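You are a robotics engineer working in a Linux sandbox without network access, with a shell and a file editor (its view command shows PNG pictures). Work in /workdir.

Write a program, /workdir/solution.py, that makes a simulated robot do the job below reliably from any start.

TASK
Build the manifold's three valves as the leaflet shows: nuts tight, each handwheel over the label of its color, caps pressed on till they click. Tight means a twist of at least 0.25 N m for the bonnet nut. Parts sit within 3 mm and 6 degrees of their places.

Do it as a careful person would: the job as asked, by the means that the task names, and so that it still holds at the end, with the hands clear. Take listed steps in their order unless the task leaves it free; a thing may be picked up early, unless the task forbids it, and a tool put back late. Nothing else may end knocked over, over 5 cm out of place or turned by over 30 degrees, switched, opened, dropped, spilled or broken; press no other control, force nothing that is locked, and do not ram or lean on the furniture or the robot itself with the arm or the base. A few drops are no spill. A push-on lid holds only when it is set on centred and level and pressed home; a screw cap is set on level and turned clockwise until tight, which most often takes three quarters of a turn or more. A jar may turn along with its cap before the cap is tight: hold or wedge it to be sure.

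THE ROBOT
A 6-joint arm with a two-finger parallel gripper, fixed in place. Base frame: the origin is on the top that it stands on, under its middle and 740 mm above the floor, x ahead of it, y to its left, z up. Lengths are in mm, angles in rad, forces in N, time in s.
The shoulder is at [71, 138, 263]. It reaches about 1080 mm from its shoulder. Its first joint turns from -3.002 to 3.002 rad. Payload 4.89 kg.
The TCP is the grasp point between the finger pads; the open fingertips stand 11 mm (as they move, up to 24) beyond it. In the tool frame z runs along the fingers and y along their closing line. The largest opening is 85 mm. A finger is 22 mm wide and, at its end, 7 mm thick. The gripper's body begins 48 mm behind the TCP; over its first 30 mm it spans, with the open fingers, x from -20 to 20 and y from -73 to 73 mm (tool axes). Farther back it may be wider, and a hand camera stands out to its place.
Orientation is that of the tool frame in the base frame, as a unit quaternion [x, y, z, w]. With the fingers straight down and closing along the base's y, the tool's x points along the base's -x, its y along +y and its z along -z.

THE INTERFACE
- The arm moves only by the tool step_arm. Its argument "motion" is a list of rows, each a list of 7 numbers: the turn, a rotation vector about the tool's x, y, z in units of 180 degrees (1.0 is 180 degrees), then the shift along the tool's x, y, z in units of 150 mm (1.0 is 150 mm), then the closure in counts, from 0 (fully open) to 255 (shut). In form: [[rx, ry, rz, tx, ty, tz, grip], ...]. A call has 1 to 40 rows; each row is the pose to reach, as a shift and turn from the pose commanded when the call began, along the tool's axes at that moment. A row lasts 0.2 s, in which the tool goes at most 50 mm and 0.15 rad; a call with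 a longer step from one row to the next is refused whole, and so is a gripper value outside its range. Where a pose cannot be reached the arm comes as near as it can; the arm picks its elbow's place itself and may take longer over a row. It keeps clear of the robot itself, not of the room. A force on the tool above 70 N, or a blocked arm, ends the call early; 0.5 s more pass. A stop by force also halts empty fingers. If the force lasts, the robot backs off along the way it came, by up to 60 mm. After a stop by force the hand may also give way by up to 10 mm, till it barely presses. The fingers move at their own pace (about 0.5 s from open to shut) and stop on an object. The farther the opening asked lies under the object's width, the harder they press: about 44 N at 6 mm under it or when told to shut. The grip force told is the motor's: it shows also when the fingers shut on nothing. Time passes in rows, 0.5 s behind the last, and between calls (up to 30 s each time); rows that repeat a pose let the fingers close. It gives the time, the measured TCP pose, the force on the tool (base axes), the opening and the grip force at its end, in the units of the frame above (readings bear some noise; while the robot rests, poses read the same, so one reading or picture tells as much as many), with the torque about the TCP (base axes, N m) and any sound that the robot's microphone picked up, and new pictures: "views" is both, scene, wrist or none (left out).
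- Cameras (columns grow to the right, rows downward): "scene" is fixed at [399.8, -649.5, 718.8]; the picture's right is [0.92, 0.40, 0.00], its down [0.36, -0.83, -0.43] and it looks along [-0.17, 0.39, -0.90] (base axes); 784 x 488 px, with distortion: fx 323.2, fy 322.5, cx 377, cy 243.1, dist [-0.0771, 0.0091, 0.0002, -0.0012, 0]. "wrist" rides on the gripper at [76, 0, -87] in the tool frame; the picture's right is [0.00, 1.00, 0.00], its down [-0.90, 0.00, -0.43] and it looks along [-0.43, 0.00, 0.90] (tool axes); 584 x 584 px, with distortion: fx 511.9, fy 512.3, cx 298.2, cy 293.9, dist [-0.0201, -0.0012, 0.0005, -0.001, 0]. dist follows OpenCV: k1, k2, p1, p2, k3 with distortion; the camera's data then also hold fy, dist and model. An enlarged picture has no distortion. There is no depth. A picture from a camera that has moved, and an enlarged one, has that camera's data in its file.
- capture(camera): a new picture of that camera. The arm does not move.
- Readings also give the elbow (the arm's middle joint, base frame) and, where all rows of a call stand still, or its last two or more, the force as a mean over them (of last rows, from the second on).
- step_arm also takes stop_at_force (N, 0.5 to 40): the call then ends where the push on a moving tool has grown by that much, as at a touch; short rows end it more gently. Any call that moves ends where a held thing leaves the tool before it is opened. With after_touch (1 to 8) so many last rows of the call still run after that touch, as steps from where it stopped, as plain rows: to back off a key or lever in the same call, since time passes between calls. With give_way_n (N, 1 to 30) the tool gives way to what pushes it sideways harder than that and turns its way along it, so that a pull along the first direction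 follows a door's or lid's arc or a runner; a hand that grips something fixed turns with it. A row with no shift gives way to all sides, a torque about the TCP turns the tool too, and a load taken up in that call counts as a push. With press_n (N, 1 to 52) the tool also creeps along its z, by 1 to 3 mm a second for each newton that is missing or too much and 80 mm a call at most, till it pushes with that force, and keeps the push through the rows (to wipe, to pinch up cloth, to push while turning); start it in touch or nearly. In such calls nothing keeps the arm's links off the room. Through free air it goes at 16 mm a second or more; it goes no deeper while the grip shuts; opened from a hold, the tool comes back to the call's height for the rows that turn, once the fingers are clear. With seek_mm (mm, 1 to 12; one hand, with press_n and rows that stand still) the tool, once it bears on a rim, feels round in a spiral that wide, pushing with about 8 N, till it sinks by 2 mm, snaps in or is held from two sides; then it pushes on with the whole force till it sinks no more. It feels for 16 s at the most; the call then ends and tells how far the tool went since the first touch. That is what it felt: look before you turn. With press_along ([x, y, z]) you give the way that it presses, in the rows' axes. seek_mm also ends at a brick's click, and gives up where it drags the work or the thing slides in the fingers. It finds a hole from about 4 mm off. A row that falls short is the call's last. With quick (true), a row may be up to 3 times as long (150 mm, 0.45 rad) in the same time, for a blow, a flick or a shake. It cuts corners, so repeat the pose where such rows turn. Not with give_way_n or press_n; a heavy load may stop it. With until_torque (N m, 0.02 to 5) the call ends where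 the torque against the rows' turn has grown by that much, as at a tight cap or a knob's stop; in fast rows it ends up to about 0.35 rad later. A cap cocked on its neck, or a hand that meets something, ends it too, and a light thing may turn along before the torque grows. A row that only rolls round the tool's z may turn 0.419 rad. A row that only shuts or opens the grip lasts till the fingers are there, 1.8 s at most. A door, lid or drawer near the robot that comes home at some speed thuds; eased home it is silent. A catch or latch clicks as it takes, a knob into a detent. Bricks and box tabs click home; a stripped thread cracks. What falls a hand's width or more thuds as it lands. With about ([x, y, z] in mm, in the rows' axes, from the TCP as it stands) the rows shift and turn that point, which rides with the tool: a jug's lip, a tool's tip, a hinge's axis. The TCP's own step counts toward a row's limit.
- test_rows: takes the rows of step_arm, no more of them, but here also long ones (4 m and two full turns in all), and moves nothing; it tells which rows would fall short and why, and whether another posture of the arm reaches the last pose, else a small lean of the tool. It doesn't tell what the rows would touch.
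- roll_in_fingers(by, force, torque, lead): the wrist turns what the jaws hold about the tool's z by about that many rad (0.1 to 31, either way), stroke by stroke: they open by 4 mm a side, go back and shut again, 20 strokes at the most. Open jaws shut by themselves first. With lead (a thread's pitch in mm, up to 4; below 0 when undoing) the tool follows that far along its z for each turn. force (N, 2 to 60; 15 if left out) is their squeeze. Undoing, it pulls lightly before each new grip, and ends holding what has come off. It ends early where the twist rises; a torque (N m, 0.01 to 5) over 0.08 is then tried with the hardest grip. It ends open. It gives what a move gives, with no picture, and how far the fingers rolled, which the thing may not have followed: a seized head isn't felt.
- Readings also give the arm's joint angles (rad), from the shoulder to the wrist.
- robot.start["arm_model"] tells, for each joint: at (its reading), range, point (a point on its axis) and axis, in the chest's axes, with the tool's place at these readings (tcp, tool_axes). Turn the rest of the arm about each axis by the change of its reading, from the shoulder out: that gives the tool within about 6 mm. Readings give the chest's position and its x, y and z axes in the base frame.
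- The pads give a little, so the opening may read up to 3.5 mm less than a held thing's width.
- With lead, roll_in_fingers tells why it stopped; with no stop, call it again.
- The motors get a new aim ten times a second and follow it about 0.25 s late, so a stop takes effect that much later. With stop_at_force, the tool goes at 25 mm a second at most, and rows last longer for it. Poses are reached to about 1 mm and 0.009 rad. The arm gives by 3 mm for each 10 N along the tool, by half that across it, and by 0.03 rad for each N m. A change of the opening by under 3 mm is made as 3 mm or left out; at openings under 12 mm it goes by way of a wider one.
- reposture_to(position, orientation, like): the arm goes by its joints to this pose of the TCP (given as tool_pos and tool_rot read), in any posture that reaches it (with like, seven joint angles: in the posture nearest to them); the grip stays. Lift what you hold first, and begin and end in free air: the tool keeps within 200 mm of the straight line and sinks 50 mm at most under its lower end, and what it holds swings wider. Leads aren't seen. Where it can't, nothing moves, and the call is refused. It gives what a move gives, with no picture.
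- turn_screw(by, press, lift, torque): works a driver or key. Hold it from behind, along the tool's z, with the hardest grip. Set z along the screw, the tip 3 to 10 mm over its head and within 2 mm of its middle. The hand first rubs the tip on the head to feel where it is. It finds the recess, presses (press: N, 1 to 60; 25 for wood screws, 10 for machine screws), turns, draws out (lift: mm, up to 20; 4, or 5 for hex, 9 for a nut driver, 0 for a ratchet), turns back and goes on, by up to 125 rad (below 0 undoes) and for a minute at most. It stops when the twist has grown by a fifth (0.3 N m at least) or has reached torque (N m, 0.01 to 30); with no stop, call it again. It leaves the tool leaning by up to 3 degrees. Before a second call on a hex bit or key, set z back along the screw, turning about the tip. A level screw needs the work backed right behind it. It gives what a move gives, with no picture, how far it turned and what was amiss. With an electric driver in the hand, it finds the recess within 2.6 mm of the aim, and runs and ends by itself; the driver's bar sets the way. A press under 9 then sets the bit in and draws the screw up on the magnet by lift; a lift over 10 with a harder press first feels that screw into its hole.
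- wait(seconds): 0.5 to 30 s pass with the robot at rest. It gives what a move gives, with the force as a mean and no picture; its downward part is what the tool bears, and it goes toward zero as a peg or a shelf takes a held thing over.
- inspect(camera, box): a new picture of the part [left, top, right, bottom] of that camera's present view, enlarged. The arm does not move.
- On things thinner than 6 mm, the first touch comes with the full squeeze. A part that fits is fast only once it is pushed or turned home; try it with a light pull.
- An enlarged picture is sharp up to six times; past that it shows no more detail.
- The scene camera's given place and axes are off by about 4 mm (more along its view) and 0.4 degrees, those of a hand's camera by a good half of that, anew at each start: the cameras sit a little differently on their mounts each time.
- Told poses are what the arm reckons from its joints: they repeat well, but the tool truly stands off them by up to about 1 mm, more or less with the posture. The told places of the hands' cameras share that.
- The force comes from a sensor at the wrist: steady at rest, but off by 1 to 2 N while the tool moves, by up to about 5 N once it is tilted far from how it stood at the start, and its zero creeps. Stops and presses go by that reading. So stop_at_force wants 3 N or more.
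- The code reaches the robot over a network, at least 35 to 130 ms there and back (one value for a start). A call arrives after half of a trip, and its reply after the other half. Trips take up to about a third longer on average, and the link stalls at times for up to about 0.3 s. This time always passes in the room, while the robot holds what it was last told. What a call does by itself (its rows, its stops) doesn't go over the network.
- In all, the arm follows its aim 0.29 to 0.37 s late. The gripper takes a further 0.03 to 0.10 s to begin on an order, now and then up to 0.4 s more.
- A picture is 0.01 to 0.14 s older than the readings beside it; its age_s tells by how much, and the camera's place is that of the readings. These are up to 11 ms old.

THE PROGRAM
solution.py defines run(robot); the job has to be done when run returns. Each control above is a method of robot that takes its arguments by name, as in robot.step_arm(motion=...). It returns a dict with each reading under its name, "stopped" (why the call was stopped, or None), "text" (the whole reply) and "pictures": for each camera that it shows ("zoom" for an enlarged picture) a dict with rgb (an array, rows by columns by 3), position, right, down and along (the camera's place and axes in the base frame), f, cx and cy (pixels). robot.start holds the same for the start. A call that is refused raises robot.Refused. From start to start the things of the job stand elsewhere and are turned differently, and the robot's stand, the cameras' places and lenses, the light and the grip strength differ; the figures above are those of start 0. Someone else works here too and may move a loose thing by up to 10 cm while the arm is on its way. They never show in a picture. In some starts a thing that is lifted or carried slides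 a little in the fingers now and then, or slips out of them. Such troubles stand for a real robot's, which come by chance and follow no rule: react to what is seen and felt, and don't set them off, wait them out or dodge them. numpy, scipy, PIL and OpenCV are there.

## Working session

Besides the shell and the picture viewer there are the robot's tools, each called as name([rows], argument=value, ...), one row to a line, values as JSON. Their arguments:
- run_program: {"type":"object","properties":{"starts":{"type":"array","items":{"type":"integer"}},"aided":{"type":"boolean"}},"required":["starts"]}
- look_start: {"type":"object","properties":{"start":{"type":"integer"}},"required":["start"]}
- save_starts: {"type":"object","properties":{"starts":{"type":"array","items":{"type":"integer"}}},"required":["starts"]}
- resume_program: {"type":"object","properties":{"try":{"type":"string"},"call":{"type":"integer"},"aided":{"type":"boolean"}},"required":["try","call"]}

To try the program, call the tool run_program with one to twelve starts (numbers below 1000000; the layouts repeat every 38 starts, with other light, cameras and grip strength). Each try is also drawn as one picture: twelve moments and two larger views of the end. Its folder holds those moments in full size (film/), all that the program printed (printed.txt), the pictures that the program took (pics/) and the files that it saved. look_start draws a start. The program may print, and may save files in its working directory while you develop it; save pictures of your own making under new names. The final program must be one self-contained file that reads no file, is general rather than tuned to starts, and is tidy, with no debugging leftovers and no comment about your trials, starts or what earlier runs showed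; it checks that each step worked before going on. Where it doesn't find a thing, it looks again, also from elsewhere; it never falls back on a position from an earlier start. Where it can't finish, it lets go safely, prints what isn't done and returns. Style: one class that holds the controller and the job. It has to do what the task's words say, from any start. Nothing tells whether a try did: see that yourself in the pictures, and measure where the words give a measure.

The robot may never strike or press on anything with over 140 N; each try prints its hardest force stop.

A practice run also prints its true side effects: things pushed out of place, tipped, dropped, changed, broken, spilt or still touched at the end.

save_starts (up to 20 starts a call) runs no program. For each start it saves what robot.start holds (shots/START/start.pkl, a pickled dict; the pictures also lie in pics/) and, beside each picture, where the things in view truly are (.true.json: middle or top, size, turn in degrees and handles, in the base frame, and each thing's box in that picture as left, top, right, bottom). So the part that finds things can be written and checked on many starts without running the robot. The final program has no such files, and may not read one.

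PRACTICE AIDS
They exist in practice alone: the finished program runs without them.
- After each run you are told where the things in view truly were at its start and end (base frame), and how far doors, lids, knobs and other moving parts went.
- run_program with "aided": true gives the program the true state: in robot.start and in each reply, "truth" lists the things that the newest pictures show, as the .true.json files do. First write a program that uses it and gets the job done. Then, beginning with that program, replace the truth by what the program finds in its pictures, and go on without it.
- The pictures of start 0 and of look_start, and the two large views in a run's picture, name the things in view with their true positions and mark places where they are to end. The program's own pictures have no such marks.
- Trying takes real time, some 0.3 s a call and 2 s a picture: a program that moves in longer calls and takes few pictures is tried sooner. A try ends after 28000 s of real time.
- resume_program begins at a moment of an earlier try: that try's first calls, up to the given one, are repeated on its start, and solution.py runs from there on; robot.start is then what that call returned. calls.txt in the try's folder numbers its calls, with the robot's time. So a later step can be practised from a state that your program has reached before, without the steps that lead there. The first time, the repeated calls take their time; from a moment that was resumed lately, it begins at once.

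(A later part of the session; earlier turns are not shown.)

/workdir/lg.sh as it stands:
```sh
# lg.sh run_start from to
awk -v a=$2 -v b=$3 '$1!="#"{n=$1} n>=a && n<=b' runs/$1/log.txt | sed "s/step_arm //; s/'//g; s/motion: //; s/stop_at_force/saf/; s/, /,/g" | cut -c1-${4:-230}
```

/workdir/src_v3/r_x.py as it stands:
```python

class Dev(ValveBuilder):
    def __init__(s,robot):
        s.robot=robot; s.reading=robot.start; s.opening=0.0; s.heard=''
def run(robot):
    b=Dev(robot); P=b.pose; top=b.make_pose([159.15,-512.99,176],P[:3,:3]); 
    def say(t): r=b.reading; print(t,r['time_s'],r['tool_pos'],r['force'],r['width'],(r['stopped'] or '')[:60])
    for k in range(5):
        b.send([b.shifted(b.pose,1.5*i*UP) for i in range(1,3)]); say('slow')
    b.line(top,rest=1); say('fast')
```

```bash
cd /workdir && grep -n -E "NOWAY|station|pick|BLOCKED|MOVED|SETDOWN" runs/032_start17/log.txt | cut -c1-220; sh lg.sh 032_start17 174 183 220
```

```text
107:# pick cartridge [118.92, -652.01, 0.0] 1.0
108:# station False [-1.69, 540.77, 100.79, 0.0, 0.0, -0.47] 0.0 [0.0, 0.0, 75.0]
137:# pick cartridge [366.7, -471.81, 0.0] 1.0
138:# station False [-1.24, 446.46, 100.79, 0.0, 0.0, -0.19] 0.0 [0.0, 0.0, 75.0]
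167:# pick cartridge [420.26, -503.87, 0.0] 1.0
168:# station False [-1.17, 504.65, 100.79, 0.0, 0.0, -0.03] 0.0 [0.0, 0.0, 75.0]
197:# pick nut [295.37, -457.07, 0.0] 1.0
198:# station False [-1.36, 396.26, 79.22, 0.0, 0.0, 0.04] 0.0 [0.0, 0.0, 75.0]
233:# pick nut [381.15, -702.47, 0.0] 1.0
234:# station False [-1.32, 660.62, 79.22, 0.0, 0.0, -0.01] 0.0 [0.0, 0.0, 75.0]
241:# BLOCKED
243:# pick nut [433.83, -816.87, 0.0] 1.0
244:# station False [-1.29, 788.23, 79.22, 0.0, 0.0, 0.02] 0.0 [0.0, 0.0, 75.0]
279:# pick nut [381.36, -701.31, 0.0] 1.0
280:# station False [-1.32, 659.63, 79.22, 0.0, 0.0, -0.79] 0.0 [0.0, 0.0, 75.0]
285:# MOVED nut [381.36, -701.31, 0.0]
288:# pick nut [334.01, -723.75, 0.0] 1.0
289:# station False [-1.38, 662.13, 79.22, 0.0, 0.0, -0.6] 0.0 [0.0, 0.0, 75.0]
324:# pick cover [85.07, -250.75, 0.2] 1.0
325:# station False [-1.77, 264.54, 89.84, -0.38, -0.18, -0.43] 24.0 [7.9, -29.47, 68.52]
350:# pick cover [-193.06, -497.4, 0.2] 1.0
351:# station True [-2.59, 304.72, -103.12, 0.53, 0.74, -0.86] 42.0 [-0.45, -15.14, 31.11]
354:# station True [-2.58, 303.76, -101.27, 0.53, 0.72, 2.3] 42.0 [-0.29, -13.51, 28.93]
356:# NOWAY cover [-193.06, -497.4, 0.2]
361:# pick cover [-228.9, -409.0, 0.2] 1.0
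362:# station False [-1.98, 336.88, -50.81, 0.25, -0.81, -1.91] 48.0 [54.89, -9.68, 50.18]
375:# SETDOWN 0 0.84
390:# pick cover [445.64, -524.26, 0.2] 1.0
391:# station False [-1.14, 536.79, 77.63, 0.0, 0.0, -0.1] 0.0 [0.0, 0.0, 75.0]
416:# pick cover [-193.22, -497.73, 0.2] 1.0
417:# station True [-2.59, 303.34, -99.38, 0.54, 0.74, 2.3] 42.0 [-0.34, -14.47, 36.08]
419:# station True [-2.59, 305.75, -105.29, 0.55, 0.76, -0.84] 42.0 [-0.46, -17.82, 34.36]
421:# NOWAY cover [-193.22, -497.73, 0.2]
426:# pick cover [-193.38, -497.6, 0.2] 1.0
427:# station True [-2.56, 300.41, -105.36, 0.58, 0.67, 2.39] 42.0 [0.26, -14.05, 27.97]
430:# station True [-2.57, 301.92, -101.71, 0.58, 0.7, -0.77] 42.0 [0.07, -16.41, 36.16]
433:# station True [-2.6, 316.32, -97.53, 0.43, 0.79, 2.15] 45.0 [1.18, -19.54, 27.58]
436:# NOWAY cover [-193.38, -497.6, 0.2]
441:# pick cover [-193.14, -497.58, 0.2] 1.0
442:# station True [-2.59, 309.56, -99.16, 0.48, 0.75, 2.22] 42.0 [-0.79, -14.38, 27.0]
445:# station True [-2.6, 303.51, -99.01, 0.51, 0.74, -0.88] 42.0 [-0.54, -11.64, 31.56]
448:# station True [-2.53, 301.04, -101.86, 0.63, 0.61, 2.47] 45.0 [0.79, -19.28, 29.01]
451:# station True [-2.54, 298.09, -111.19, 0.65, 0.63, -0.66] 42.0 [0.83, -18.18, 31.66]
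454:# NOWAY cover [-193.14, -497.58, 0.2]
493:# pick wheel [228.65, -346.23, -0.0] 1.0
494:# station False [-1.47, 260.98, 77.17, 0.0, 0.0, 0.95] 0.0 [0.0, 0.0, 75.0]
519:# pick wheel [-98.65, -404.78, -0.0] 1.0
520:# station False [-1.86, 424.79, 49.97, -0.32, -0.55, -1.01] 36.0 [31.85, -30.48, 60.68]
530:# SETDOWN 0 0.63
545:# pick wheel [445.11, -522.7, -0.0] 1.0
546:# station False [-1.14, 535.18, 77.17, 0.0, 0.0, -0.01] 0.0 [0.0, 0.0, 75.0]
571:# pick cap [86.66, -547.39, 0.0] 1.0
572:# station False [-1.77, 431.37, 80.19, 0.0, 0.0, -2.55] 0.0 [0.0, 0.0, 75.0]
580:# BLOCKED
582:# pick cap [158.34, -706.14, 0.0] 1.0
583:# station False [-1.62, 600.21, 80.19, 0.0, 0.0, 0.82] 0.0 [0.0, 0.0, 75.0]
618:# pick cap [70.6, -603.99, 0.0] 1.0
619:# station False [-1.78, 489.0, 80.19, 0.0, 0.0, -0.03] 0.0 [0.0, 0.0, 75.0]
174 {2} 364.8 [227.0,-579.3,172.1] [0.3,-0.4,0.2] [0.05,0.06,0.03] 22.4 0.0 
175 {16,saf: 5} 368.7 [226.2,-579.5,116.4] [-1.0,0.2,1.3] [0.0,-0.14,0.03] 22.4 0.0 stopped in row 16: the force on the tool changed by as much as was asked; the commanded pose now lies on the rows line,as far along as t
# height nut 0.8
176 {9} 371.1 [226.4,-579.6,176.2] [0.4,0.8,-0.3] [-0.13,0.06,0.01] 22.4 0.0 
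# pick nut [381.15,-702.47,0.0] 1.0
# station False [-1.32,660.62,79.22,0.0,0.0,-0.01] 0.0 [0.0,0.0,75.0]
177 test_rows {12}  every row is in reach
178 {13,views: wrist} 375.5 [380.6,-702.6,99.6] [-0.4,0.6,-0.6] [-0.08,-0.04,0.03] 54.4 0.0 
179 inspect {camera: wrist,box: [211,181,393,364]}  3.19 times; it has an f,cx and cy of its own
# examine nut [381.36,-701.31,0.0] 1.0 [0.63,0.99,0.0,0.93,0.94] [381.36,-701.39,-0.11] 1.0
180 {2} 377.5 [381.0,-701.9,88.5] [-0.8,0.4,-0.3] [-0.03,-0.1,0.04] 54.4 0.1 
181 {13,saf: 6} 380.7 [381.6,-701.4,35.5] [-0.3,-0.7,0.6] [0.02,-0.02,0.05] 54.4 0.6 stopped in row 13: the force on the tool changed by as much as was asked; the commanded pose now lies on the rows line,as far along as 
# BLOCKED
182 {10} 383.4 [381.5,-701.2,100.2] [-0.8,0.5,0.1] [-0.08,-0.08,0.01] 54.4 0.0 
# pick nut [433.83,-816.87,0.0] 1.0
# station False [-1.29,788.23,79.22,0.0,0.0,0.02] 0.0 [0.0,0.0,75.0]
183 test_rows {4}  every row is in reach
```

```bash
cd /workdir && sed -n 111,163p runs/032_start14/log.txt | cut -c1-200; sed -n 348,360p runs/032_start17/log.txt | cut -c1-330; sed -n 571,582p runs/032_start17/log.txt | cut -c1-230
```

```text
# pick cartridge [565.44, -437.38, 0.0] 1.0
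# station False [-0.91, 554.98, 100.79, 0.0, 0.0, -0.3] 0.0 [0.0, 0.0, 75.0]
84 test_rows {'motion': 17}  every row is in reach
85 step_arm {'motion': 17, 'views': 'wrist'} 105.5 [565.1, -437.5, 121.6] [0.0, -0.5, -0.4] [0.07, -0.02, 0.0] 31.2 0.0 
86 inspect {'camera': 'wrist', 'box': [160, 138, 443, 421]}  2.06 times; it has an f, cx and cy of its own
# examine cartridge [564.55, -437.92, 0.0] 1.0 [0.59, 0.89, 0.0, 0.82, 0.82] [564.44, -437.84, 0.34] 1.0
87 step_arm {'motion': 2} 107.2 [565.2, -438.1, 111.3] [0.3, -0.3, 0.5] [0.03, 0.05, 0.0] 31.2 0.0 
88 step_arm {'motion': 13, 'stop_at_force': 6} 110.5 [564.2, -437.8, 46.4] [-0.2, -0.1, 0.3] [-0.01, -0.04, 0.0] 31.2 0.1 
89 step_arm {'motion': 2} 111.9 [564.3, -437.8, 46.5] [0.0, 0.1, 0.9] [-0.02, -0.04, 0.02] 15.6 38.9 
90 step_arm {'motion': 11} 114.8 [564.0, -437.6, 122.4] [0.7, 0.6, -0.7] [-0.1, 0.08, -0.01] 15.6 38.8 
91 test_rows {'motion': 8}  every row is in reach
92 step_arm {'motion': 8} 117.3 [569.2, -299.2, 153.9] [0.2, 0.0, 0.0] [0.0, 0.0, 0.02] 15.6 39.2 
93 inspect {'camera': 'wrist', 'box': [80, 141, 522, 584]}  1.31 times; it has an f, cx and cy of its own
# hold cartridge [1.26, -0.1, -0.0, 0.0, 0.49, 0.59] [-0.55, -0.0, 3.6, 0.65, 0.65, 0.71]
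# still
94 step_arm {'motion': 2} 119.4 [571.1, -299.5, 144.4] [-0.3, -0.1, 0.2] [0.0, -0.05, 0.03] 15.6 38.4 
95 step_arm {'motion': 2} 120.6 [571.3, -299.7, 137.4] [0.0, 0.1, -0.2] [-0.02, -0.01, 0.02] 15.6 39.1 
96 step_arm {'motion': 8, 'stop_at_force': 5} 122.0 [570.6, -299.4, 129.4] [0.9, -0.9, -6.1] [-0.05, -0.04, 0.02] 15.6 38.7 stopped in row 4: the force on the tool changed by as much as was asked; the
# lowered [-0.53, 0.15, 82.91]
97 step_arm {'motion': 6, 'press_n': 40, 'press_along': [-0.007626409841586118, 0.0024062362288442573, 0.9999680234388194]} 123.9 [572.1, -300.4, 120.2] [-6.1, 6.9, 36.0] [0.13, 0.29, 0.0] 15.6 38.6 
98 step_arm {'motion': 10} 126.7 [572.0, -300.3, 119.7] [2.6, -1.0, 2.3] [-0.07, -0.04, -0.01] 15.6 38.7 
99 step_arm {'motion': 3, 'stop_at_force': 5} 127.8 [572.0, -300.3, 119.7] [0.5, 0.3, -0.2] [-0.06, 0.09, 0.01] 15.6 38.7 stopped in row 3: the force on the tool changed by as much as was asked; the c
# lowered [1.14, -0.84, 73.2]
100 step_arm {'motion': 1} 129.0 [570.8, -299.9, 119.7] [0.0, 0.2, 0.5] [-0.03, -0.02, 0.01] 31.7 0.1 
101 step_arm {'motion': 9} 131.5 [570.5, -299.3, 178.5] [-0.3, -0.2, -0.6] [0.03, -0.07, 0.0] 31.7 0.1 
102 step_arm {'motion': 4} 133.1 [570.3, -299.3, 177.7] [0.1, -0.4, 0.4] [0.06, 0.02, -0.01] 0.0 31.8 
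103 step_arm {'motion': 2} 134.2 [570.5, -299.4, 174.5] [0.6, -0.4, -0.6] [0.06, 0.08, 0.01] 0.0 31.2 
104 step_arm {'motion': 7, 'stop_at_force': 5} 136.0 [570.4, -299.0, 160.8] [-0.4, -0.4, 0.9] [0.03, -0.07, 0.02] 0.0 29.0 stopped in row 6: the force on the tool changed by as much as was asked; the 
105 step_arm {'motion': 6, 'press_n': 25, 'press_along': [-0.0013050616606659813, 0.0025081966066398268, 0.9999960028739338]} 138.0 [570.7, -298.7, 159.9] [-5.5, 5.0, 23.6] [0.08, -0.04, 0.0] 0.0 28.6
106 step_arm {'motion': 7} 140.1 [570.4, -298.7, 160.2] [-0.8, 0.0, 3.3] [0.01, -0.09, 0.01] 0.0 28.9 
# height cartridge 6.1
107 step_arm {'motion': 5} 141.8 [569.4, -299.1, 176.8] [-0.1, -0.3, 0.2] [0.04, -0.02, -0.02] 0.0 30.9 
108 step_arm {'motion': 4} 143.4 [570.6, -299.0, 178.0] [-0.4, -0.5, 0.1] [0.05, -0.06, -0.01] 0.0 31.6 
109 step_arm {'motion': 2} 144.5 [569.9, -299.9, 174.1] [0.1, -0.8, 0.5] [0.1, 0.01, -0.01] 0.0 31.8 
110 step_arm {'motion': 7, 'stop_at_force': 5} 146.3 [569.4, -298.5, 160.3] [0.0, 0.0, 1.1] [-0.05, -0.06, 0.02] 0.0 28.4 stopped in row 6: the force on the tool changed by as much as was asked; the c
111 step_arm {'motion': 6, 'press_n': 38, 'press_along': [0.004414812505371122, 0.0007034920787191649, 0.9999900072147909]} 148.3 [570.0, -298.9, 159.2] [-5.9, 8.2, 36.3] [0.1, 0.05, 0.01] 0.0 29.1 
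112 step_arm {'motion': 10} 151.0 [570.0, -299.3, 159.2] [-0.3, 1.8, 5.4] [0.01, 0.09, 0.0] 0.0 29.0 
# height cartridge 5.1
113 step_arm {'motion': 6} 152.9 [569.5, -299.3, 176.8] [-0.1, 0.4, -0.1] [-0.07, -0.05, 0.0] 0.0 30.9 
114 step_arm {'motion': 4} 154.5 [569.6, -299.2, 177.4] [0.1, -0.1, 0.2] [0.02, -0.01, -0.01] 0.0 31.0 
115 step_arm {'motion': 2} 155.6 [570.4, -299.0, 174.4] [-0.1, -0.6, 0.4] [0.09, -0.02, 0.0] 0.0 31.1 
116 step_arm {'motion': 7, 'stop_at_force': 5} 157.6 [570.4, -298.8, 159.4] [-0.2, -0.1, 0.8] [0.01, -0.03, 0.02] 0.0 28.7 stopped in row 7: the force on the tool changed by as much as was asked; the 
117 step_arm {'motion': 6, 'press_n': 50, 'press_along': [0.0013050616606659813, -0.0025081966066398268, 0.9999960028739338]} 159.5 [570.8, -298.6, 158.2] [-9.3, 11.6, 47.7] [0.11, 0.03, -0.01] 0.0 29
118 step_arm {'motion': 13} 162.8 [570.6, -298.5, 157.9] [-0.7, 0.6, 3.0] [-0.02, -0.03, 0.01] 0.0 29.0 
# height cartridge 3.8
119 step_arm {'motion': 6} 164.8 [569.5, -299.5, 176.4] [0.1, 0.2, -0.3] [-0.04, 0.01, 0.0] 0.0 32.0 
120 step_arm {'motion': 4} 166.3 [570.6, -299.5, 178.4] [0.3, 0.6, -0.4] [-0.09, 0.04, 0.0] 0.0 31.3 
121 step_arm {'motion': 2} 167.4 [569.4, -298.4, 174.1] [-0.4, -0.9, -0.6] [0.12, -0.06, 0.0] 0.0 31.3 
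122 step_arm {'motion': 7, 'stop_at_force': 5} 169.3 [569.7, -299.4, 157.9] [-0.2, 0.3, 1.0] [0.0, -0.06, 0.0] 0.0 31.6 stopped in row 7: the force on the tool changed by as much as was asked; the com
123 step_arm {'motion': 6, 'press_n': 50, 'press_along': [0.0013050616606659813, -0.0025081966066398268, 0.9999960028739338]} 171.3 [569.6, -299.5, 157.2] [-13.5, 10.2, 49.0] [0.2, 0.0, 0.04] 0.0 29.1
124 step_arm {'motion': 14} 174.8 [570.1, -299.7, 157.2] [0.1, -0.6, 3.6] [-0.03, 0.02, 0.0] 0.0 29.0 
# height cartridge 3.1
125 step_arm {'motion': 6} 176.8 [570.0, -298.8, 176.9] [0.3, 0.0, -0.1] [0.0, 0.04, 0.0] 0.0 32.1 
# height cover 0.85
262 step_arm {'motion': 9} 712.1 [226.6, -579.3, 175.6] [-0.6, 0.8, -0.7] [-0.14, -0.07, -0.02] 22.1 0.0 
# pick cover [-193.06, -497.4, 0.2] 1.0
# station True [-2.59, 304.72, -103.12, 0.53, 0.74, -0.86] 42.0 [-0.45, -15.14, 31.11]
263 test_rows {'motion': 35}  would fall short: row 32, 33, 34, 35 (row 32: the arm would meet the robot's body; short by 7.0 mm and 0.07 rad; no clear posture reaches the last pose from here)
264 test_rows {'motion': 38}  would fall short: row 24, 25, 26, 27, 28, 29, 30, 31, 32, 33, 34, 35, 36, 37, 38 (row 24: the arm would meet the robot's body; short by 11.0 mm and 0.105 rad; no clear posture reaches the last pose from here)
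# station True [-2.58, 303.76, -101.27, 0.53, 0.72, 2.3] 42.0 [-0.29, -13.51, 28.93]
265 test_rows {'motion': 35}  would fall short: row 33, 34, 35 (row 33: the arm would meet the robot's body; short by 6.0 mm and 0.035 rad; no clear posture reaches the last pose from here)
# NOWAY cover [-193.06, -497.4, 0.2]
266 test_rows {'motion': 13}  every row is in reach
267 step_arm {'motion': 14, 'views': 'wrist'} 742.8 [-62.0, -496.0, 277.9] [-4.5, 0.3, -1.8] [-0.04, -0.26, 0.04] 56.8 0.1 
268 inspect {'camera': 'wrist', 'box': [235, 220, 360, 346]}  4.64 times; it has an f, cx and cy of its own
# identify cover [-193.22, -497.73, 0.2] 1.0 [0.77, 0.96, 0.0, 1.05]
# pick cap [86.66, -547.39, 0.0] 1.0
# station False [-1.77, 431.37, 80.19, 0.0, 0.0, -2.55] 0.0 [0.0, 0.0, 75.0]
422 test_rows {'motion': 24}  every row is in reach
423 step_arm {'motion': 18} 1122.6 [89.7, -546.8, 190.0] [1.1, -0.1, -0.9] [0.0, 0.19, 0.0] 33.3 0.2 
424 step_arm {'motion': 5, 'views': 'wrist'} 1124.3 [86.9, -547.7, 101.5] [-0.1, 1.0, 0.3] [-0.16, 0.0, 0.03] 33.3 0.0 
425 inspect {'camera': 'wrist', 'box': [237, 206, 366, 335]}  4.52 times; it has an f, cx and cy of its own
# examine cap [87.0, -547.16, 0.0] 1.0 [0.81, 0.87, 0.0, 0.87, 0.91] [86.45, -547.72, 1.92] 1.0
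426 step_arm {'motion': 2} 1126.1 [87.4, -547.0, 89.9] [0.3, 0.7, 0.2] [-0.12, 0.06, 0.0] 33.3 0.0 
427 step_arm {'motion': 13, 'stop_at_force': 6} 1129.3 [87.2, -547.2, 36.9] [-0.3, -0.1, 1.5] [-0.01, -0.01, -0.01] 33.3 0.2 stopped in row 13: the force on the tool changed by as much as was asked; the commanded pose now lies on 
# BLOCKED
428 step_arm {'motion': 10} 1132.0 [87.0, -547.4, 101.1] [0.3, -0.2, 0.1] [0.02, 0.06, 0.0] 33.3 0.0 
# pick cap [158.34, -706.14, 0.0] 1.0
```

```bash
cd /workdir && cat off.py t2.py t15.py src/r_x.py src/r_probe.py; grep "^# hold cartridge" runs/0{27,28,32}_start*/log.txt | sed 's/runs.//; s/.log.txt:# hold cartridge//' | awk '{x=$2; gsub(/[\[,]/,"",x); if (x>0.45||x<-0.45) print}'
```

```text
import sys,numpy as np,pickle
def source(files): return ''.join(open('/workdir/src/%s.py'%f).read() for f in files.split(','))
from lib import load
class R:
    def note(s,*a): pass
LAY=pickle.load(open('/workdir/lay.pkl','rb'))
import json,re,glob,ast,os
from lib import loadpic
def events(d):
    """log lines joined with pictures: list of dict(kind, notes, pos, pic, truth)"""
    pics=sorted(glob.glob(d+'/pics/*.png')); pics=[p for p in pics if not os.path.basename(p).startswith('000_')]
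    tr={}
    if os.path.exists(d+'/truth.pkl'):
        with open(d+'/truth.pkl','rb') as f:
            while True:
                try: i,t=pickle.load(f); tr[i]=t
                except EOFError: break
    out=[]; notes=[]; pos=None; width=None
    for l in open(d+'/log.txt'):
        if l[0]=='#': notes.append(l[2:].strip()); continue
        i=int(l.split()[0])
        m=re.search(r'\} [\d.]+ (\[.*?\]) \[.*?\] \[.*?\] ([\d.]+)',l)
        if m: pos=np.array(ast.literal_eval(m.group(1))); width=float(m.group(2))
        if 'inspect' in l or "'views'" in l or 'capture' in l:
            if not pics: break
            out.append(dict(i=i,notes=notes,pos=pos,width=width,fn=pics.pop(0),truth=tr.get(i))); notes=[]
    return out
def start_of(d):
    s=int(d.rstrip('/').split('start')[1])
    st=dict(load(0)[0]); 
    if s<28: return load(s)[0]
    st['pictures']={'wrist':loadpic(d+'/pics/000_wrist.png'),'scene':loadpic(d+'/pics/000_scene.png')}
    l=open(d+'/log.txt').readline(); st.update(ast.literal_eval(l[2:]))
    return st
def shot_of(b,e):
    b.reading=dict(b.reading,tool_pos=e['pos'],width=e['width']); return b.shot(loadpic(e['fn']))
from off import *
import time
exec(source('a_head,b_arm,c_cam,d_fit,e_room,e_parts,e_watch,f_job'))
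KIND={'valve cartridge':'cartridge','bonnet nut':'nut','chrome cover':'cover','stem cap':'cap'}
class O(ValveBuilder):
    def note(s,*a): pass
def setup(s):
    d,T=load(s); r=R(); r.start=d; b=O(r)
    c,yaw,_=LAY[s]; f=b.make_pose([c[0],c[1],0],b.turn('z',yaw)); f[:3,3]=b.apply(f,[0,44,0])
    for fn in glob.glob('runs/02[78]_start%d/log.txt'%s):
        N=np.array(ast.literal_eval([l for l in open(fn) if l.startswith('# necks')][-1][8:])); a=N[2]-N[0]; f=b.make_pose([*N[1,:2],0],b.turn('z',np.arctan2(a[1],a[0])))
    if s==17: LEAF=[-31,-703]
    b.set_manifold(f,COLOURS); leaf=b.make_pose(b.on_manifold(0,268,0),f[:3,:3])
    for t in T:
        n=t['name']; k='wheel' if 'handwheel' in n else KIND.get(n)
        if k: b.parts.append(Record(kind=k,colour=n.split()[0] if k=='wheel' else None,pose=b.make_pose([*t['centre'][:2],0.0]),misses=0,tried=[]))
        if n=='leaflet' and abs(b.in_manifold_frame(t['centre'])[0])<250: leaf=b.make_pose([*t['centre'][:2],0],b.turn('z',np.radians(t['yaw'])))
    if s==17: leaf=b.make_pose([-31,-703,0],b.turn('z',np.radians(135)))
    b.furniture=b.leaflet(leaf)+b.leaflet(b.make_pose(b.on_manifold(688,269,0),f[:3,:3]))+[b.column(b.on_manifold(466,35),91,40)]
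    b.floors=[b.by_manifold((0,0,7),(160,62,7)),b.by_manifold((-215,40,9),HOLDER)]
    b.limits=[b.by_manifold((1100,0,80),(500,300,80)),b.by_manifold((0,888,500),(1500,500,500)),b.by_manifold((0,874,830),(1500,500,500)),b.by_manifold((-1105,0,500),(500,1500,500))]
    P=b.make_pose([*b.valves[1].neck[:2],176],b.tool_axes(np.arctan2(f[1,3],f[0,3])+np.pi))
    b.reading=dict(b.reading,tool_pos=P[:3,3],tool_rot=Rotation.from_matrix(P[:3,:3]).as_quat())
    return b
def plan(b,p):
    n=0
    for b.leeway,spare in ((False,15),(True,9)):
      G=b.grasps(p,b.leeway)
      b.opening=SHAPES[p.kind].width+spare
      for posture,grasp,st in b.best_stations(*G,b.opening,[p],WAYS_BACK,b.leeway):
        n+=1
        for c in b.routes(b.posture(b.pose),posture): return posture,grasp,st,n
    return None,None,None,n
if __name__=='__main__':
  for s in map(int,sys.argv[1:]):
    b=setup(s); out=[]; t=time.time(); N=len(b.parts)
    for k in SHAPES:
      for p in sorted([p for p in b.parts if p.kind==k],key=lambda p:np.linalg.norm(p.pose[:3,3]-b.frame[:3,3])):
        m=b.in_manifold_frame(p.pose[:3,3])[:2].round().astype(int).tolist()
        if m[0]>100 or m[1]>100:
            po,g,r,n=plan(b,p)
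            if po is None: out.append(f'**{p.kind}{m} NONE{n}**')
            else:
                lean=np.degrees(np.arccos(min(1,-g[2,2]))); gap=b.clearance(b.posture(np.array(b.between(g,r,(0,.5,1))),po[4]>np.pi/2),b.opening,[p]).min()
                if gap<8 or n>1 or b.leeway: out.append(f'{p.kind}{m} lean{lean:.0f} gap{gap:.0f} n{n} lee{b.leeway}')
        b.forget(p)
      for v in b.valves: v.outline.append((SHAPES[k].radius,SHAPES[k].seat+SHAPES[k].height))
    print(s,N,'mast',b.in_manifold_frame([*MAST,0])[:2].round().astype(int).tolist(),'; '.join(out),flush=True)
from t2 import *
def why(b,po,op,p):
    arm=b.links(po[None]); hand=b.hand_spheres(op,[p]); P=b.apply(arm.pose[0],hand[:,:3])
    A=[arm.wrist1+(arm.elbow-arm.wrist1)*x for x in(0,.15,.3,.5)]+[arm.wrist1+o*arm.across for o in(-25,45,90)]+[arm.wrist2+o*arm.link for o in(-30,0,30,60)]
    pts=np.vstack([P]+A); R=np.r_[hand[:,3],[45]*len(A)]; names=[str(h.round().astype(int).tolist()) for h in hand]+['fore']*4+['w1']*3+['w2']*4
    o=[]
    for bl in b.obstacles([p]):
        d=b.distance(pts,bl)-R+99*(bl is b.mast)*(np.arange(len(R))>=len(hand)); o.append((d.min(),names[d.argmin()],b.in_manifold_frame(bl.pose[:3,3]).round().astype(int).tolist()))
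    o.append((np.min((pts[:,2]-R)[R>10]),'floor',''))
    return ' '.join('%.0f %s %s'%x for x in sorted(o)[:2])+' mast %.0f reach %d'%(b.gap_to_mast(arm)[0],b.in_reach(po[None],arm)[0])
if __name__=='__main__':
  for s,kind,m in ((17,'cover',(251,247)),(15,'wheel',(284,300)),(12,'wheel',(278,259)),(21,'wheel',(303,235))):
    b=setup(s); p=min(b.parts,key=lambda p:np.linalg.norm(b.in_manifold_frame(p.pose[:3,3])[:2]-m))
    b.parts=[q for q in b.parts if q is p or list(SHAPES).index(q.kind)>list(SHAPES).index(kind)]
    poses,awk=b.grasps(p); op=SHAPES[kind].width+15
    po=b.posture(poses,False); g=b.clearance(po,op,[p]); i=np.argmax(g)
    print(s,po[i].round(2).tolist(),why(b,po[i],op,p))
    for a,u in ((40,0),(0,35),(20,22),(0,65)):
        q=b.posture(b.shifted(poses[i],u*UP-a*poses[i][:3,2]),False); print('    ',a,u,why(b,q,op,p))

class Dev(ValveBuilder):
    def note(s,*a): pass
def run(robot):
    b=Dev(robot); ims=[]
    for Q in ([-1.35,520,130,0.6,0,0.3],[-1.3,560,140,-0.2,-0.9,0],[-1.45,480,120,0.3,1.1,1.2]):
        print(b.travel(np.array(Q)))
        sh=b.shot(robot.inspect(camera='scene',box=[148,0,636,488])['pictures']['zoom'],'scene')
        a=b.links(b.posture(b.pose)); im=np.clip(sh.rgb*1.5,0,255).astype(np.uint8)
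        S=[(a.wrist1+(a.elbow-a.wrist1)*t,45) for t in (0,.15,.3,.5)]+[(a.wrist1+o*a.across,45) for o in(-25,45,90)]+[(a.wrist2+o*a.link,45) for o in(-45,-15,15,45)]
        S+=[(b.apply(a.pose,h[:3]),h[3]) for h in b.hand_spheres(85.) if h[3]>12]
        for c,r in S:
            d=c-sh.pose[:3,3]; u=np.cross(d,[.3,.2,1]); u/=np.linalg.norm(u); v=np.cross(d,u)/np.linalg.norm(d); t=np.linspace(0,6.3,40)[:,None]
            cv2.polylines(im,[b.project(sh,c+r*(u*np.cos(t)+v*np.sin(t))).astype(np.int32)],True,(255,0,255),1)
        ims.append(im)
    cv2.imwrite('arm.png',np.hstack(ims)[...,::-1])

def run(robot):
    b=Aided(Guard(robot,600,900))
    def q(p):
        az,r,h,pitch,lean,roll=p; sp=np.hypot(r,h)
        rise=np.arctan2(h,r)+np.arccos((b.upper_arm**2+sp**2-b.forearm**2)/(2*b.upper_arm*sp))
        bend=np.pi-np.arccos((b.upper_arm**2+b.forearm**2-sp**2)/(2*b.upper_arm*b.forearm))
        return [az,np.pi/2-rise,0,bend,np.pi/2-rise+bend+pitch,np.pi/2-lean,roll]
    a=np.array([-0.8,420,150,0.1,0.2,0.5]); b.travel(b.links(a).pose); print(np.round(q(a),3),b.reading['joint angles'])
    for g in ([-0.8,620,150,-np.pi,np.pi,0.5-np.pi],[-0.8,560,60,-np.pi+.3,np.pi,0.5-np.pi],[-0.8,480,0,-np.pi+.3,np.pi,0.]):
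        T=b.links(np.array(g)).pose; print(T[:3,3].round(),np.round(q(g),2))
        try:
            r=b.robot.reposture_to(position=T[:3,3].tolist(),orientation=Rotation.from_matrix(T[:3,:3]).as_quat().tolist(),like=[float(x) for x in q(g)])
            b.reading=r; print(r['time_s'],r['tool_pos'],r['joint angles'],r['text'][-200:])
        except robot.Refused as e: print('refused',e)
    print('--- by rows')
    cur=b.reading['joint angles']
    if cur[5]<0:
        c=[np.array(g),np.array([-0.8,520,150,-1.8,np.pi/2+.5,0]),np.array([-0.8,520,150,-1.4,np.pi/2-.5,0]),np.array([-0.8,420,150,0,0,0])]
    else:
        c=[a,np.array([-0.8,520,150,-1.4,np.pi/2-.5,0]),np.array([-0.8,520,150,-1.8,np.pi/2+.5,0]),np.array([-0.8,560,60,-np.pi+.3,np.pi,0])]
    for u,v in zip(c,c[1:]):
        poses=list(b.links(b.sample([u,v],1.0)).pose)
        ok=b.send(poses+[poses[-1]],b.pose); print(ok,np.round(q(v),2),b.reading['joint angles'],b.reading['time_s'],b.reading['text'][-150:] if not ok else '')
027_start0 [-0.14, 0.01, 0.0, 0.0, 0.59, 0.65] [-0.88, 0.05, 2.31, 1.5, 0.64, 0.69]
027_start0 [-0.09, -0.2, 0.0, 0.0, 0.59, 0.65] [-4.5, -0.12, 6.34, 1.9, 0.42, 0.58]
027_start1 [-0.1, 0.07, 0.0, 0.0, 0.56, 0.64] [-0.5, 0.08, 1.68, 1.26, 0.59, 0.66]
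027_start1 [1.49, -0.04, 0.0, 0.0, 0.46, 0.57] [-0.35, -0.05, 6.86, 3.74, 0.52, 0.65]
027_start15 [-0.26, -0.0, -0.0, 0.0, 0.62, 0.61] [-9.98, -0.06, 21.12, 4.39, 0.45, 0.6]
027_start4 [-0.17, 0.06, -0.0, 0.0, 0.53, 0.6] [-0.94, 0.02, 2.21, 1.34, 0.58, 0.65]
027_start4 [-0.13, 0.0, 0.0, 0.0, 0.57, 0.64] [-0.44, -0.0, 1.44, 1.3, 0.62, 0.66]
027_start5 [0.61, -0.09, 0.0, 0.0, 0.54, 0.61] [-0.06, -0.02, 1.99, 1.28, 0.58, 0.64]
027_start5 [-0.29, 0.0, -0.0, 0.0, 0.55, 0.59] [-0.99, 0.09, 2.35, 1.59, 0.59, 0.63]
027_start6 [-0.04, -0.03, 0.0, 0.0, 0.63, 0.66] [-0.67, -0.08, 2.04, 1.31, 0.69, 0.69]
027_start6 [-0.0, 0.04, -0.0, 0.0, 0.58, 0.61] [-8.27, 0.44, 17.64, 3.18, 0.43, 0.6]
027_start7 [0.6, 0.03, 0.0, 0.0, 0.6, 0.65] [-0.18, -0.01, 1.87, 1.12, 0.62, 0.66]
027_start7 [-0.14, 0.01, 0.0, 0.0, 0.62, 0.64] [-0.43, 0.01, 0.98, 0.66, 0.64, 0.67]
027_start9 [-0.23, 0.01, 0.0, 0.0, 0.57, 0.59] [-1.48, -0.0, 3.12, 1.43, 0.61, 0.63]
027_start9 [1.22, 0.0, 0.0, 0.0, 0.45, 0.54] [-1.29, -0.0, 5.24, 0.84, 0.64, 0.69]
027_start9 [-0.04, 0.01, 0.0, 0.0, 0.61, 0.7] [-0.93, 0.0, 2.26, 1.21, 0.64, 0.69]
028_start10 [-0.1, 0.07, 0.0, 0.0, 0.63, 0.63] [-0.88, 0.12, 3.08, 1.72, 0.53, 0.63]
028_start12 [-0.0, -0.17, 0.0, 0.0, 0.63, 0.68] [-4.31, -0.19, 5.9, 2.52, 0.39, 0.56]
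028_start15 [-0.06, 0.0, -0.0, 0.0, 0.65, 0.65] [-0.54, -0.03, 1.6, 1.02, 0.63, 0.67]
028_start15 [-0.22, -0.06, -0.0, 0.0, 0.64, 0.66] [-0.58, -0.01, 1.07, 0.7, 0.64, 0.66]
028_start17 [-0.04, -0.1, 0.0, 0.0, 0.65, 0.67] [-0.58, -0.09, 1.59, 1.05, 0.64, 0.68]
028_start17 [-0.31, 0.01, 0.0, 0.0, 0.62, 0.66] [-0.96, 0.14, 1.63, 0.87, 0.59, 0.65]
028_start18 [-0.16, -0.12, 0.0, 0.0, 0.63, 0.69] [-0.17, -0.09, 0.41, 0.38, 0.61, 0.7]
028_start19 [0.78, -0.0, -0.0, 0.0, 0.65, 0.66] [-0.13, 0.04, 2.66, 1.55, 0.61, 0.65]
028_start19 [-0.29, 0.03, 0.0, 0.0, 0.62, 0.64] [-0.75, 0.1, 1.31, 0.62, 0.62, 0.67]
028_start21 [-0.17, -0.12, -0.0, 0.0, 0.61, 0.65] [-0.52, -0.05, 1.37, 1.08, 0.61, 0.65]
028_start21 [-0.03, -0.0, 0.0, 0.0, 0.56, 0.61] [-0.15, -0.01, 1.07, 1.26, 0.6, 0.63]
028_start21 [-0.2, 0.06, -0.0, 0.0, 0.61, 0.63] [-0.4, 0.05, 0.99, 0.87, 0.64, 0.68]
028_start21 [-0.41, -0.01, -0.0, 0.0, 0.63, 0.66] [-0.73, -0.0, 1.13, 1.0, 0.63, 0.67]
028_start21 [-0.22, 0.01, 0.0, 0.0, 0.61, 0.64] [-0.71, -0.0, 1.47, 0.93, 0.62, 0.65]
028_start26 [-0.36, 0.2, -0.0, 0.0, 0.6, 0.69] [-0.48, 0.23, 1.1, 1.23, 0.64, 0.65]
028_start27 [-0.2, 0.04, -0.0, 0.0, 0.64, 0.69] [-0.46, 0.17, 1.38, 1.42, 0.64, 0.7]
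028_start27 [-0.0, 0.02, 0.0, 0.0, 0.62, 0.64] [-0.01, 0.06, 0.73, 0.9, 0.6, 0.65]
028_start27 [-0.21, 0.06, -0.0, 0.0, 0.6, 0.6] [-4.9, 0.14, 4.61, 4.93, 0.39, 0.5]
028_start5 [-0.33, -0.0, -0.0, 0.0, 0.62, 0.64] [-0.81, 0.05, 1.68, 1.08, 0.64, 0.7]
028_start8 [3.46, 0.07, 0.0, 0.0, 0.05, 0.26] [0.51, 0.17, 17.61, 0.73, 0.47, 0.54]
028_start8 [-0.11, -0.1, -0.0, 0.0, 0.64, 0.71] [-0.55, -0.05, 1.47, 0.97, 0.62, 0.68]
028_start8 [-0.16, -0.07, 0.0, 0.0, 0.65, 0.66] [-0.74, -0.08, 1.6, 0.88, 0.62, 0.66]
028_start8 [-0.1, 0.0, 0.0, 0.0, 0.62, 0.64] [-0.04, -0.0, 0.19, 0.34, 0.63, 0.64]
028_start9 [-0.36, 0.12, -0.0, 0.0, 0.6, 0.63] [-1.2, 0.09, 2.07, 0.97, 0.59, 0.65]
028_start9 [-0.11, 0.07, -0.0, 0.0, 0.63, 0.65] [-0.85, 0.09, 1.96, 1.12, 0.6, 0.62]
032_start14 [1.26, -0.1, -0.0, 0.0, 0.49, 0.59] [-0.55, -0.0, 3.6, 0.65, 0.65, 0.71]
032_start14 [-0.04, -0.04, 0.0, 0.0, 0.65, 0.7] [-0.03, -0.01, 0.21, 0.28, 0.66, 0.69]
032_start14 [-0.0, 0.07, -0.0, 0.0, 0.65, 0.69] [-0.19, 0.09, 0.73, 0.57, 0.65, 0.68]
032_start16 [-0.31, 0.06, -0.0, 0.0, 0.63, 0.64] [-1.04, -0.0, 2.18, 1.27, 0.59, 0.65]
032_start16 [-0.04, -0.0, -0.0, 0.0, 0.67, 0.69] [-0.19, -0.05, 0.57, 0.43, 0.67, 0.69]
032_start17 [-0.25, 0.0, 0.0, 0.0, 0.58, 0.62] [-0.96, 0.09, 2.11, 1.36, 0.59, 0.65]
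032_start17 [-0.06, -0.04, 0.0, 0.0, 0.6, 0.66] [-0.72, 0.01, 1.94, 1.08, 0.6, 0.68]
032_start20 [-0.26, -0.03, -0.0, 0.0, 0.59, 0.62] [-0.58, -0.09, 1.23, 0.97, 0.61, 0.65]
032_start21 [-0.22, -0.03, 0.0, 0.0, 0.63, 0.65] [-0.39, -0.09, 0.86, 0.76, 0.66, 0.68]
032_start21 [-0.2, 0.03, 0.0, 0.0, 0.66, 0.69] [-0.62, 0.11, 1.23, 0.91, 0.66, 0.68]
032_start22 [-0.28, 0.0, 0.0, 0.0, 0.6, 0.6] [-0.66, -0.0, 1.61, 1.39, 0.58, 0.61]
032_start22 [-0.14, -0.06, 0.0, 0.0, 0.61, 0.59] [-0.08, -0.09, 0.37, 0.62, 0.64, 0.61]
032_start22 [-0.37, 0.05, -0.0, 0.0, 0.61, 0.58] [-0.28, 0.03, 0.31, 0.87, 0.61, 0.57]
032_start22 [-0.36, 0.07, -0.0, 0.0, 0.64, 0.65] [-0.49, 0.05, 0.46, 0.29, 0.64, 0.66]
032_start23 [-0.09, 0.0, 0.0, 0.0, 0.67, 0.69] [-0.13, -0.03, 0.04, 0.05, 0.69, 0.69]
032_start24 [-0.36, 0.06, -0.0, 0.0, 0.66, 0.66] [-7.16, -0.05, 14.04, 1.93, 0.43, 0.57]
032_start25 [-0.1, -0.1, 0.0, 0.0, 0.61, 0.7] [-0.7, -0.06, 1.73, 1.06, 0.62, 0.64]
032_start6 [-0.06, -0.18, 0.0, 0.0, 0.64, 0.67] [0.03, -0.15, 0.23, 0.45, 0.65, 0.66]
032_start6 [-0.12, -0.1, -0.0, 0.0, 0.62, 0.64] [-0.44, -0.19, 0.81, 0.38, 0.64, 0.67]
032_start6 [-0.04, -0.28, -0.0, 0.0, 0.65, 0.66] [-8.53, 0.24, 18.58, 3.31, 0.46, 0.6]
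```

```bash
cd /workdir && cat > t21.py <<'E'
import glob,re,ast,numpy as np
for kind in ('nut','cover','wheel','cap','cartridge'):
    A=[]
    for fn in sorted(glob.glob('runs/0[23][2-8]_start*/log.txt')):
        if fn[5:8] not in('028','032'): continue
        L=open(fn).read().split('\n')
        for i,l in enumerate(L):
            if l.startswith('# hold '+kind+' '):
                a,b=[ast.literal_eval(x) for x in re.findall(r'\[.*?\]',l)]
                low=next((x for x in L[i:i+8] if x.startswith('# lowered')),'')
                A.append(a+b)
                if abs(a[0]+0.1)>0.6 or b[5]>a[5]+0.06: print(fn[5:-8],kind,a[0:2],a[4:],b,L[i+1][2:],low[10:])
    A=np.array(A); print(kind,len(A),np.percentile(A[:,0],[5,25,50,75,95]).round(2),np.percentile(A[:,1],[5,50,95]).round(2))
E
python3 t21.py
```

```text
028_start10 nut [0.57, 0.09] [0.47, 0.8] [0.98, 0.04, -1.65, 2.88, 0.5, 0.84] still 
028_start15 nut [-0.25, -0.04] [0.68, 0.9] [-0.56, -0.01, 0.59, 0.35, 0.78, 0.98] still 
028_start17 nut [0.58, -0.04] [0.55, 0.86] [0.86, -0.02, -0.28, 0.38, 0.56, 0.85] still [-0.27, 0.91, 80.81]
028_start17 nut [0.66, -0.15] [0.56, 0.86] [0.92, -0.11, -0.33, 0.18, 0.57, 0.86] still [-0.32, 0.07, 80.89]
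028_start18 nut [0.6, -0.09] [0.57, 0.86] [0.93, -0.05, -0.36, 0.28, 0.57, 0.85] still [-0.01, -0.11, 80.8]
028_start19 nut [0.6, 0.03] [0.59, 0.91] [0.57, 0.06, 0.05, 0.12, 0.59, 0.9] still [0.02, 0.26, 81.1]
028_start21 nut [4.17, 0.18] [0.25, 0.38] [0.15, -0.1, 4.46, 0.24, 0.66, 0.89] SLID [-0.05, 0.03, 81.54]
032_start6 nut [-0.28, -0.15] [0.59, 0.83] [0.02, -0.12, -0.51, 0.5, 0.64, 0.9] still [0.06, 0.24, 80.61]
nut 73 [-0.39 -0.13  0.06  0.25  0.59] [-0.15 -0.01  0.09]
028_start10 cover [0.77, 0.03] [0.56, 0.83] [0.6, 0.08, 0.31, 0.08, 0.58, 0.85] still [0.79, 0.05, 75.0]
028_start12 cover [0.73, -0.0] [0.58, 0.8] [0.62, -0.06, 0.18, 0.26, 0.6, 0.82] still [0.38, -0.12, 74.46]
028_start12 cover [0.56, -0.04] [0.57, 0.83] [0.59, -0.02, 0.01, 0.12, 0.57, 0.82] still [0.08, -0.45, 75.43]
028_start15 cover [0.52, -0.04] [0.57, 0.71] [0.39, 0.0, 0.21, 0.1, 0.58, 0.72] still [0.11, -0.19, 75.2]
028_start15 cover [1.4, -0.21] [0.55, 0.68] [1.66, -0.15, -0.23, 0.55, 0.57, 0.7] still [-0.52, -0.27, 75.57]
028_start17 cover [0.54, -0.1] [0.59, 0.85] [-0.16, -0.06, 0.43, 1.01, 0.64, 0.9] still 
028_start18 cover [0.1, 0.02] [0.49, 0.74] [2.91, -0.06, -0.85, 4.55, 0.62, 0.85] SLID 
028_start21 cover [-0.17, -0.06] [0.56, 0.82] [0.27, -0.0, -0.37, 0.55, 0.63, 0.88] still [0.48, 0.33, 74.74]
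028_start8 cover [-0.72, 0.05] [0.55, 0.79] [-0.32, 0.0, -0.56, 0.28, 0.58, 0.82] still [0.24, -0.36, 74.51]
032_start18 cover [0.11, 0.01] [0.59, 0.83] [0.85, -0.01, 0.05, 2.06, 0.66, 0.91] still 
032_start20 cover [-0.28, -0.06] [0.59, 0.8] [0.47, -0.09, -0.54, 0.94, 0.69, 0.88] still 
032_start21 cover [-0.64, -0.04] [0.57, 0.83] [-0.21, -0.08, -0.39, 0.44, 0.65, 0.89] still [-0.38, -0.92, 75.35]
032_start25 cover [0.16, 0.33] [0.23, 0.48] [-4.21, 0.07, 9.0, 0.3, 0.58, 0.84] SLID [0.38, -0.51, 74.96]
032_start6 cover [-0.23, -0.2] [0.6, 0.82] [0.87, -0.29, -0.48, 1.98, 0.68, 0.9] still 
cover 79 [-0.41 -0.08  0.1   0.24  0.54] [-0.2   0.    0.13]
028_start15 wheel [0.36, -0.03] [0.56, 0.69] [0.03, 0.0, 0.11, 0.83, 0.58, 0.76] still [-0.52, -0.51, 107.0]
028_start17 wheel [0.64, -0.1] [0.74, 1.02] [0.32, -0.15, 0.56, 0.69, 0.76, 1.04] still 
028_start18 wheel [0.57, -0.09] [0.72, 0.94] [0.42, -0.09, 0.4, 0.66, 0.75, 0.98] still 
028_start18 wheel [0.29, -0.07] [0.57, 0.67] [0.26, -0.0, -0.15, 0.73, 0.6, 0.76] still [0.09, 0.25, 107.3]
028_start19 wheel [0.58, -0.04] [0.68, 0.94] [0.32, -0.02, 0.26, 0.38, 0.69, 0.95] still [-0.17, -0.03, 107.14]
028_start19 wheel [0.72, 0.03] [0.66, 0.93] [0.16, -0.01, 0.86, 0.17, 0.7, 0.98] still 
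028_start19 wheel [0.58, 0.09] [0.64, 0.93] [-0.1, 0.12, 0.69, 1.17, 0.67, 0.99] still [0.14, 0.02, 106.34]
028_start21 wheel [0.75, -0.04] [0.75, 1.04] [0.52, 0.0, 0.25, 0.25, 0.76, 1.05] still 
028_start5 wheel [0.6, -0.0] [0.63, 0.9] [-0.09, -0.01, 0.92, 0.13, 0.76, 1.05] still 
032_start11 wheel [0.69, 0.09] [0.69, 0.9] [0.09, 0.01, 0.86, 0.21, 0.77, 0.99] still 
032_start11 wheel [0.78, 0.01] [0.59, 0.75] [0.54, 0.02, 0.23, 0.35, 0.59, 0.77] still [-0.2, 0.35, 107.01]
032_start23 wheel [0.99, -0.14] [0.57, 0.75] [0.38, -0.06, 0.63, 0.95, 0.59, 0.81] still [-0.02, 0.09, 107.9]
032_start24 wheel [-0.18, 0.0] [0.65, 0.89] [0.39, 0.05, 0.31, 3.63, 0.76, 1.0] still 
032_start25 wheel [0.52, -0.05] [0.73, 0.97] [0.28, -0.05, 0.46, 0.32, 0.75, 0.99] still 
032_start25 wheel [-0.1, -0.04] [0.53, 0.79] [0.09, -0.13, -0.34, 0.4, 0.59, 0.86] still [0.18, 0.12, 106.1]
032_start6 wheel [0.75, -0.16] [0.57, 0.58] [0.2, -0.09, 0.58, 1.11, 0.6, 0.63] still [-0.31, -0.01, 107.97]
wheel 93 [-0.39 -0.06  0.1   0.35  0.7 ] [-0.13  0.    0.09]
028_start15 cap [0.68, 0.0] [0.64, 0.38] [0.84, -0.0, 0.13, 0.98, 0.65, 0.38] still [0.1, -0.27, 123.3]
028_start19 cap [-2.12, -0.03] [0.45, 0.56] [0.1, -0.02, -2.44, 1.91, 0.67, 0.66] SLID [-0.11, 0.14, 123.85]
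028_start26 cap [-0.32, -0.18] [0.43, 0.43] [-0.06, 0.0, -0.98, 4.31, 0.72, 0.56] still 
028_start8 cap [0.21, -0.04] [0.67, 0.26] [18.02, 1.22, 12.67, 66.1, 0.21, 0.38] SLID [-0.04, -0.23, 123.4]
032_start20 cap [0.56, -0.0] [0.68, 0.44] [0.7, 0.0, -0.03, 0.82, 0.69, 0.43] still [0.18, -0.48, 123.1]
032_start25 cap [-1.91, -1.09] [0.05, 0.38] [0.45, 0.31, -2.16, 10.93, 0.04, 0.38] still [0.29, 0.12, 125.9]
cap 70 [-0.35 -0.09  0.11  0.25  0.47] [-0.12 -0.    0.11]
028_start19 cartridge [0.78, -0.0] [0.65, 0.66] [-0.13, 0.04, 2.66, 1.55, 0.61, 0.65] still [-0.22, -0.57, 80.9]
028_start21 cartridge [-0.73, 0.15] [0.58, 0.6] [-0.72, 0.14, 0.85, 1.04, 0.59, 0.62] still 
028_start21 cartridge [-0.73, 0.13] [0.58, 0.62] [-0.68, 0.17, 0.64, 0.81, 0.61, 0.65] still 
028_start8 cartridge [3.46, 0.07] [0.05, 0.26] [0.51, 0.17, 17.61, 0.73, 0.47, 0.54] SLID 
032_start14 cartridge [1.26, -0.1] [0.49, 0.59] [-0.55, -0.0, 3.6, 0.65, 0.65, 0.71] still [-0.53, 0.15, 82.91]
cartridge 90 [-0.5  -0.22 -0.04  0.1   0.37] [-0.15 -0.    0.09]
```

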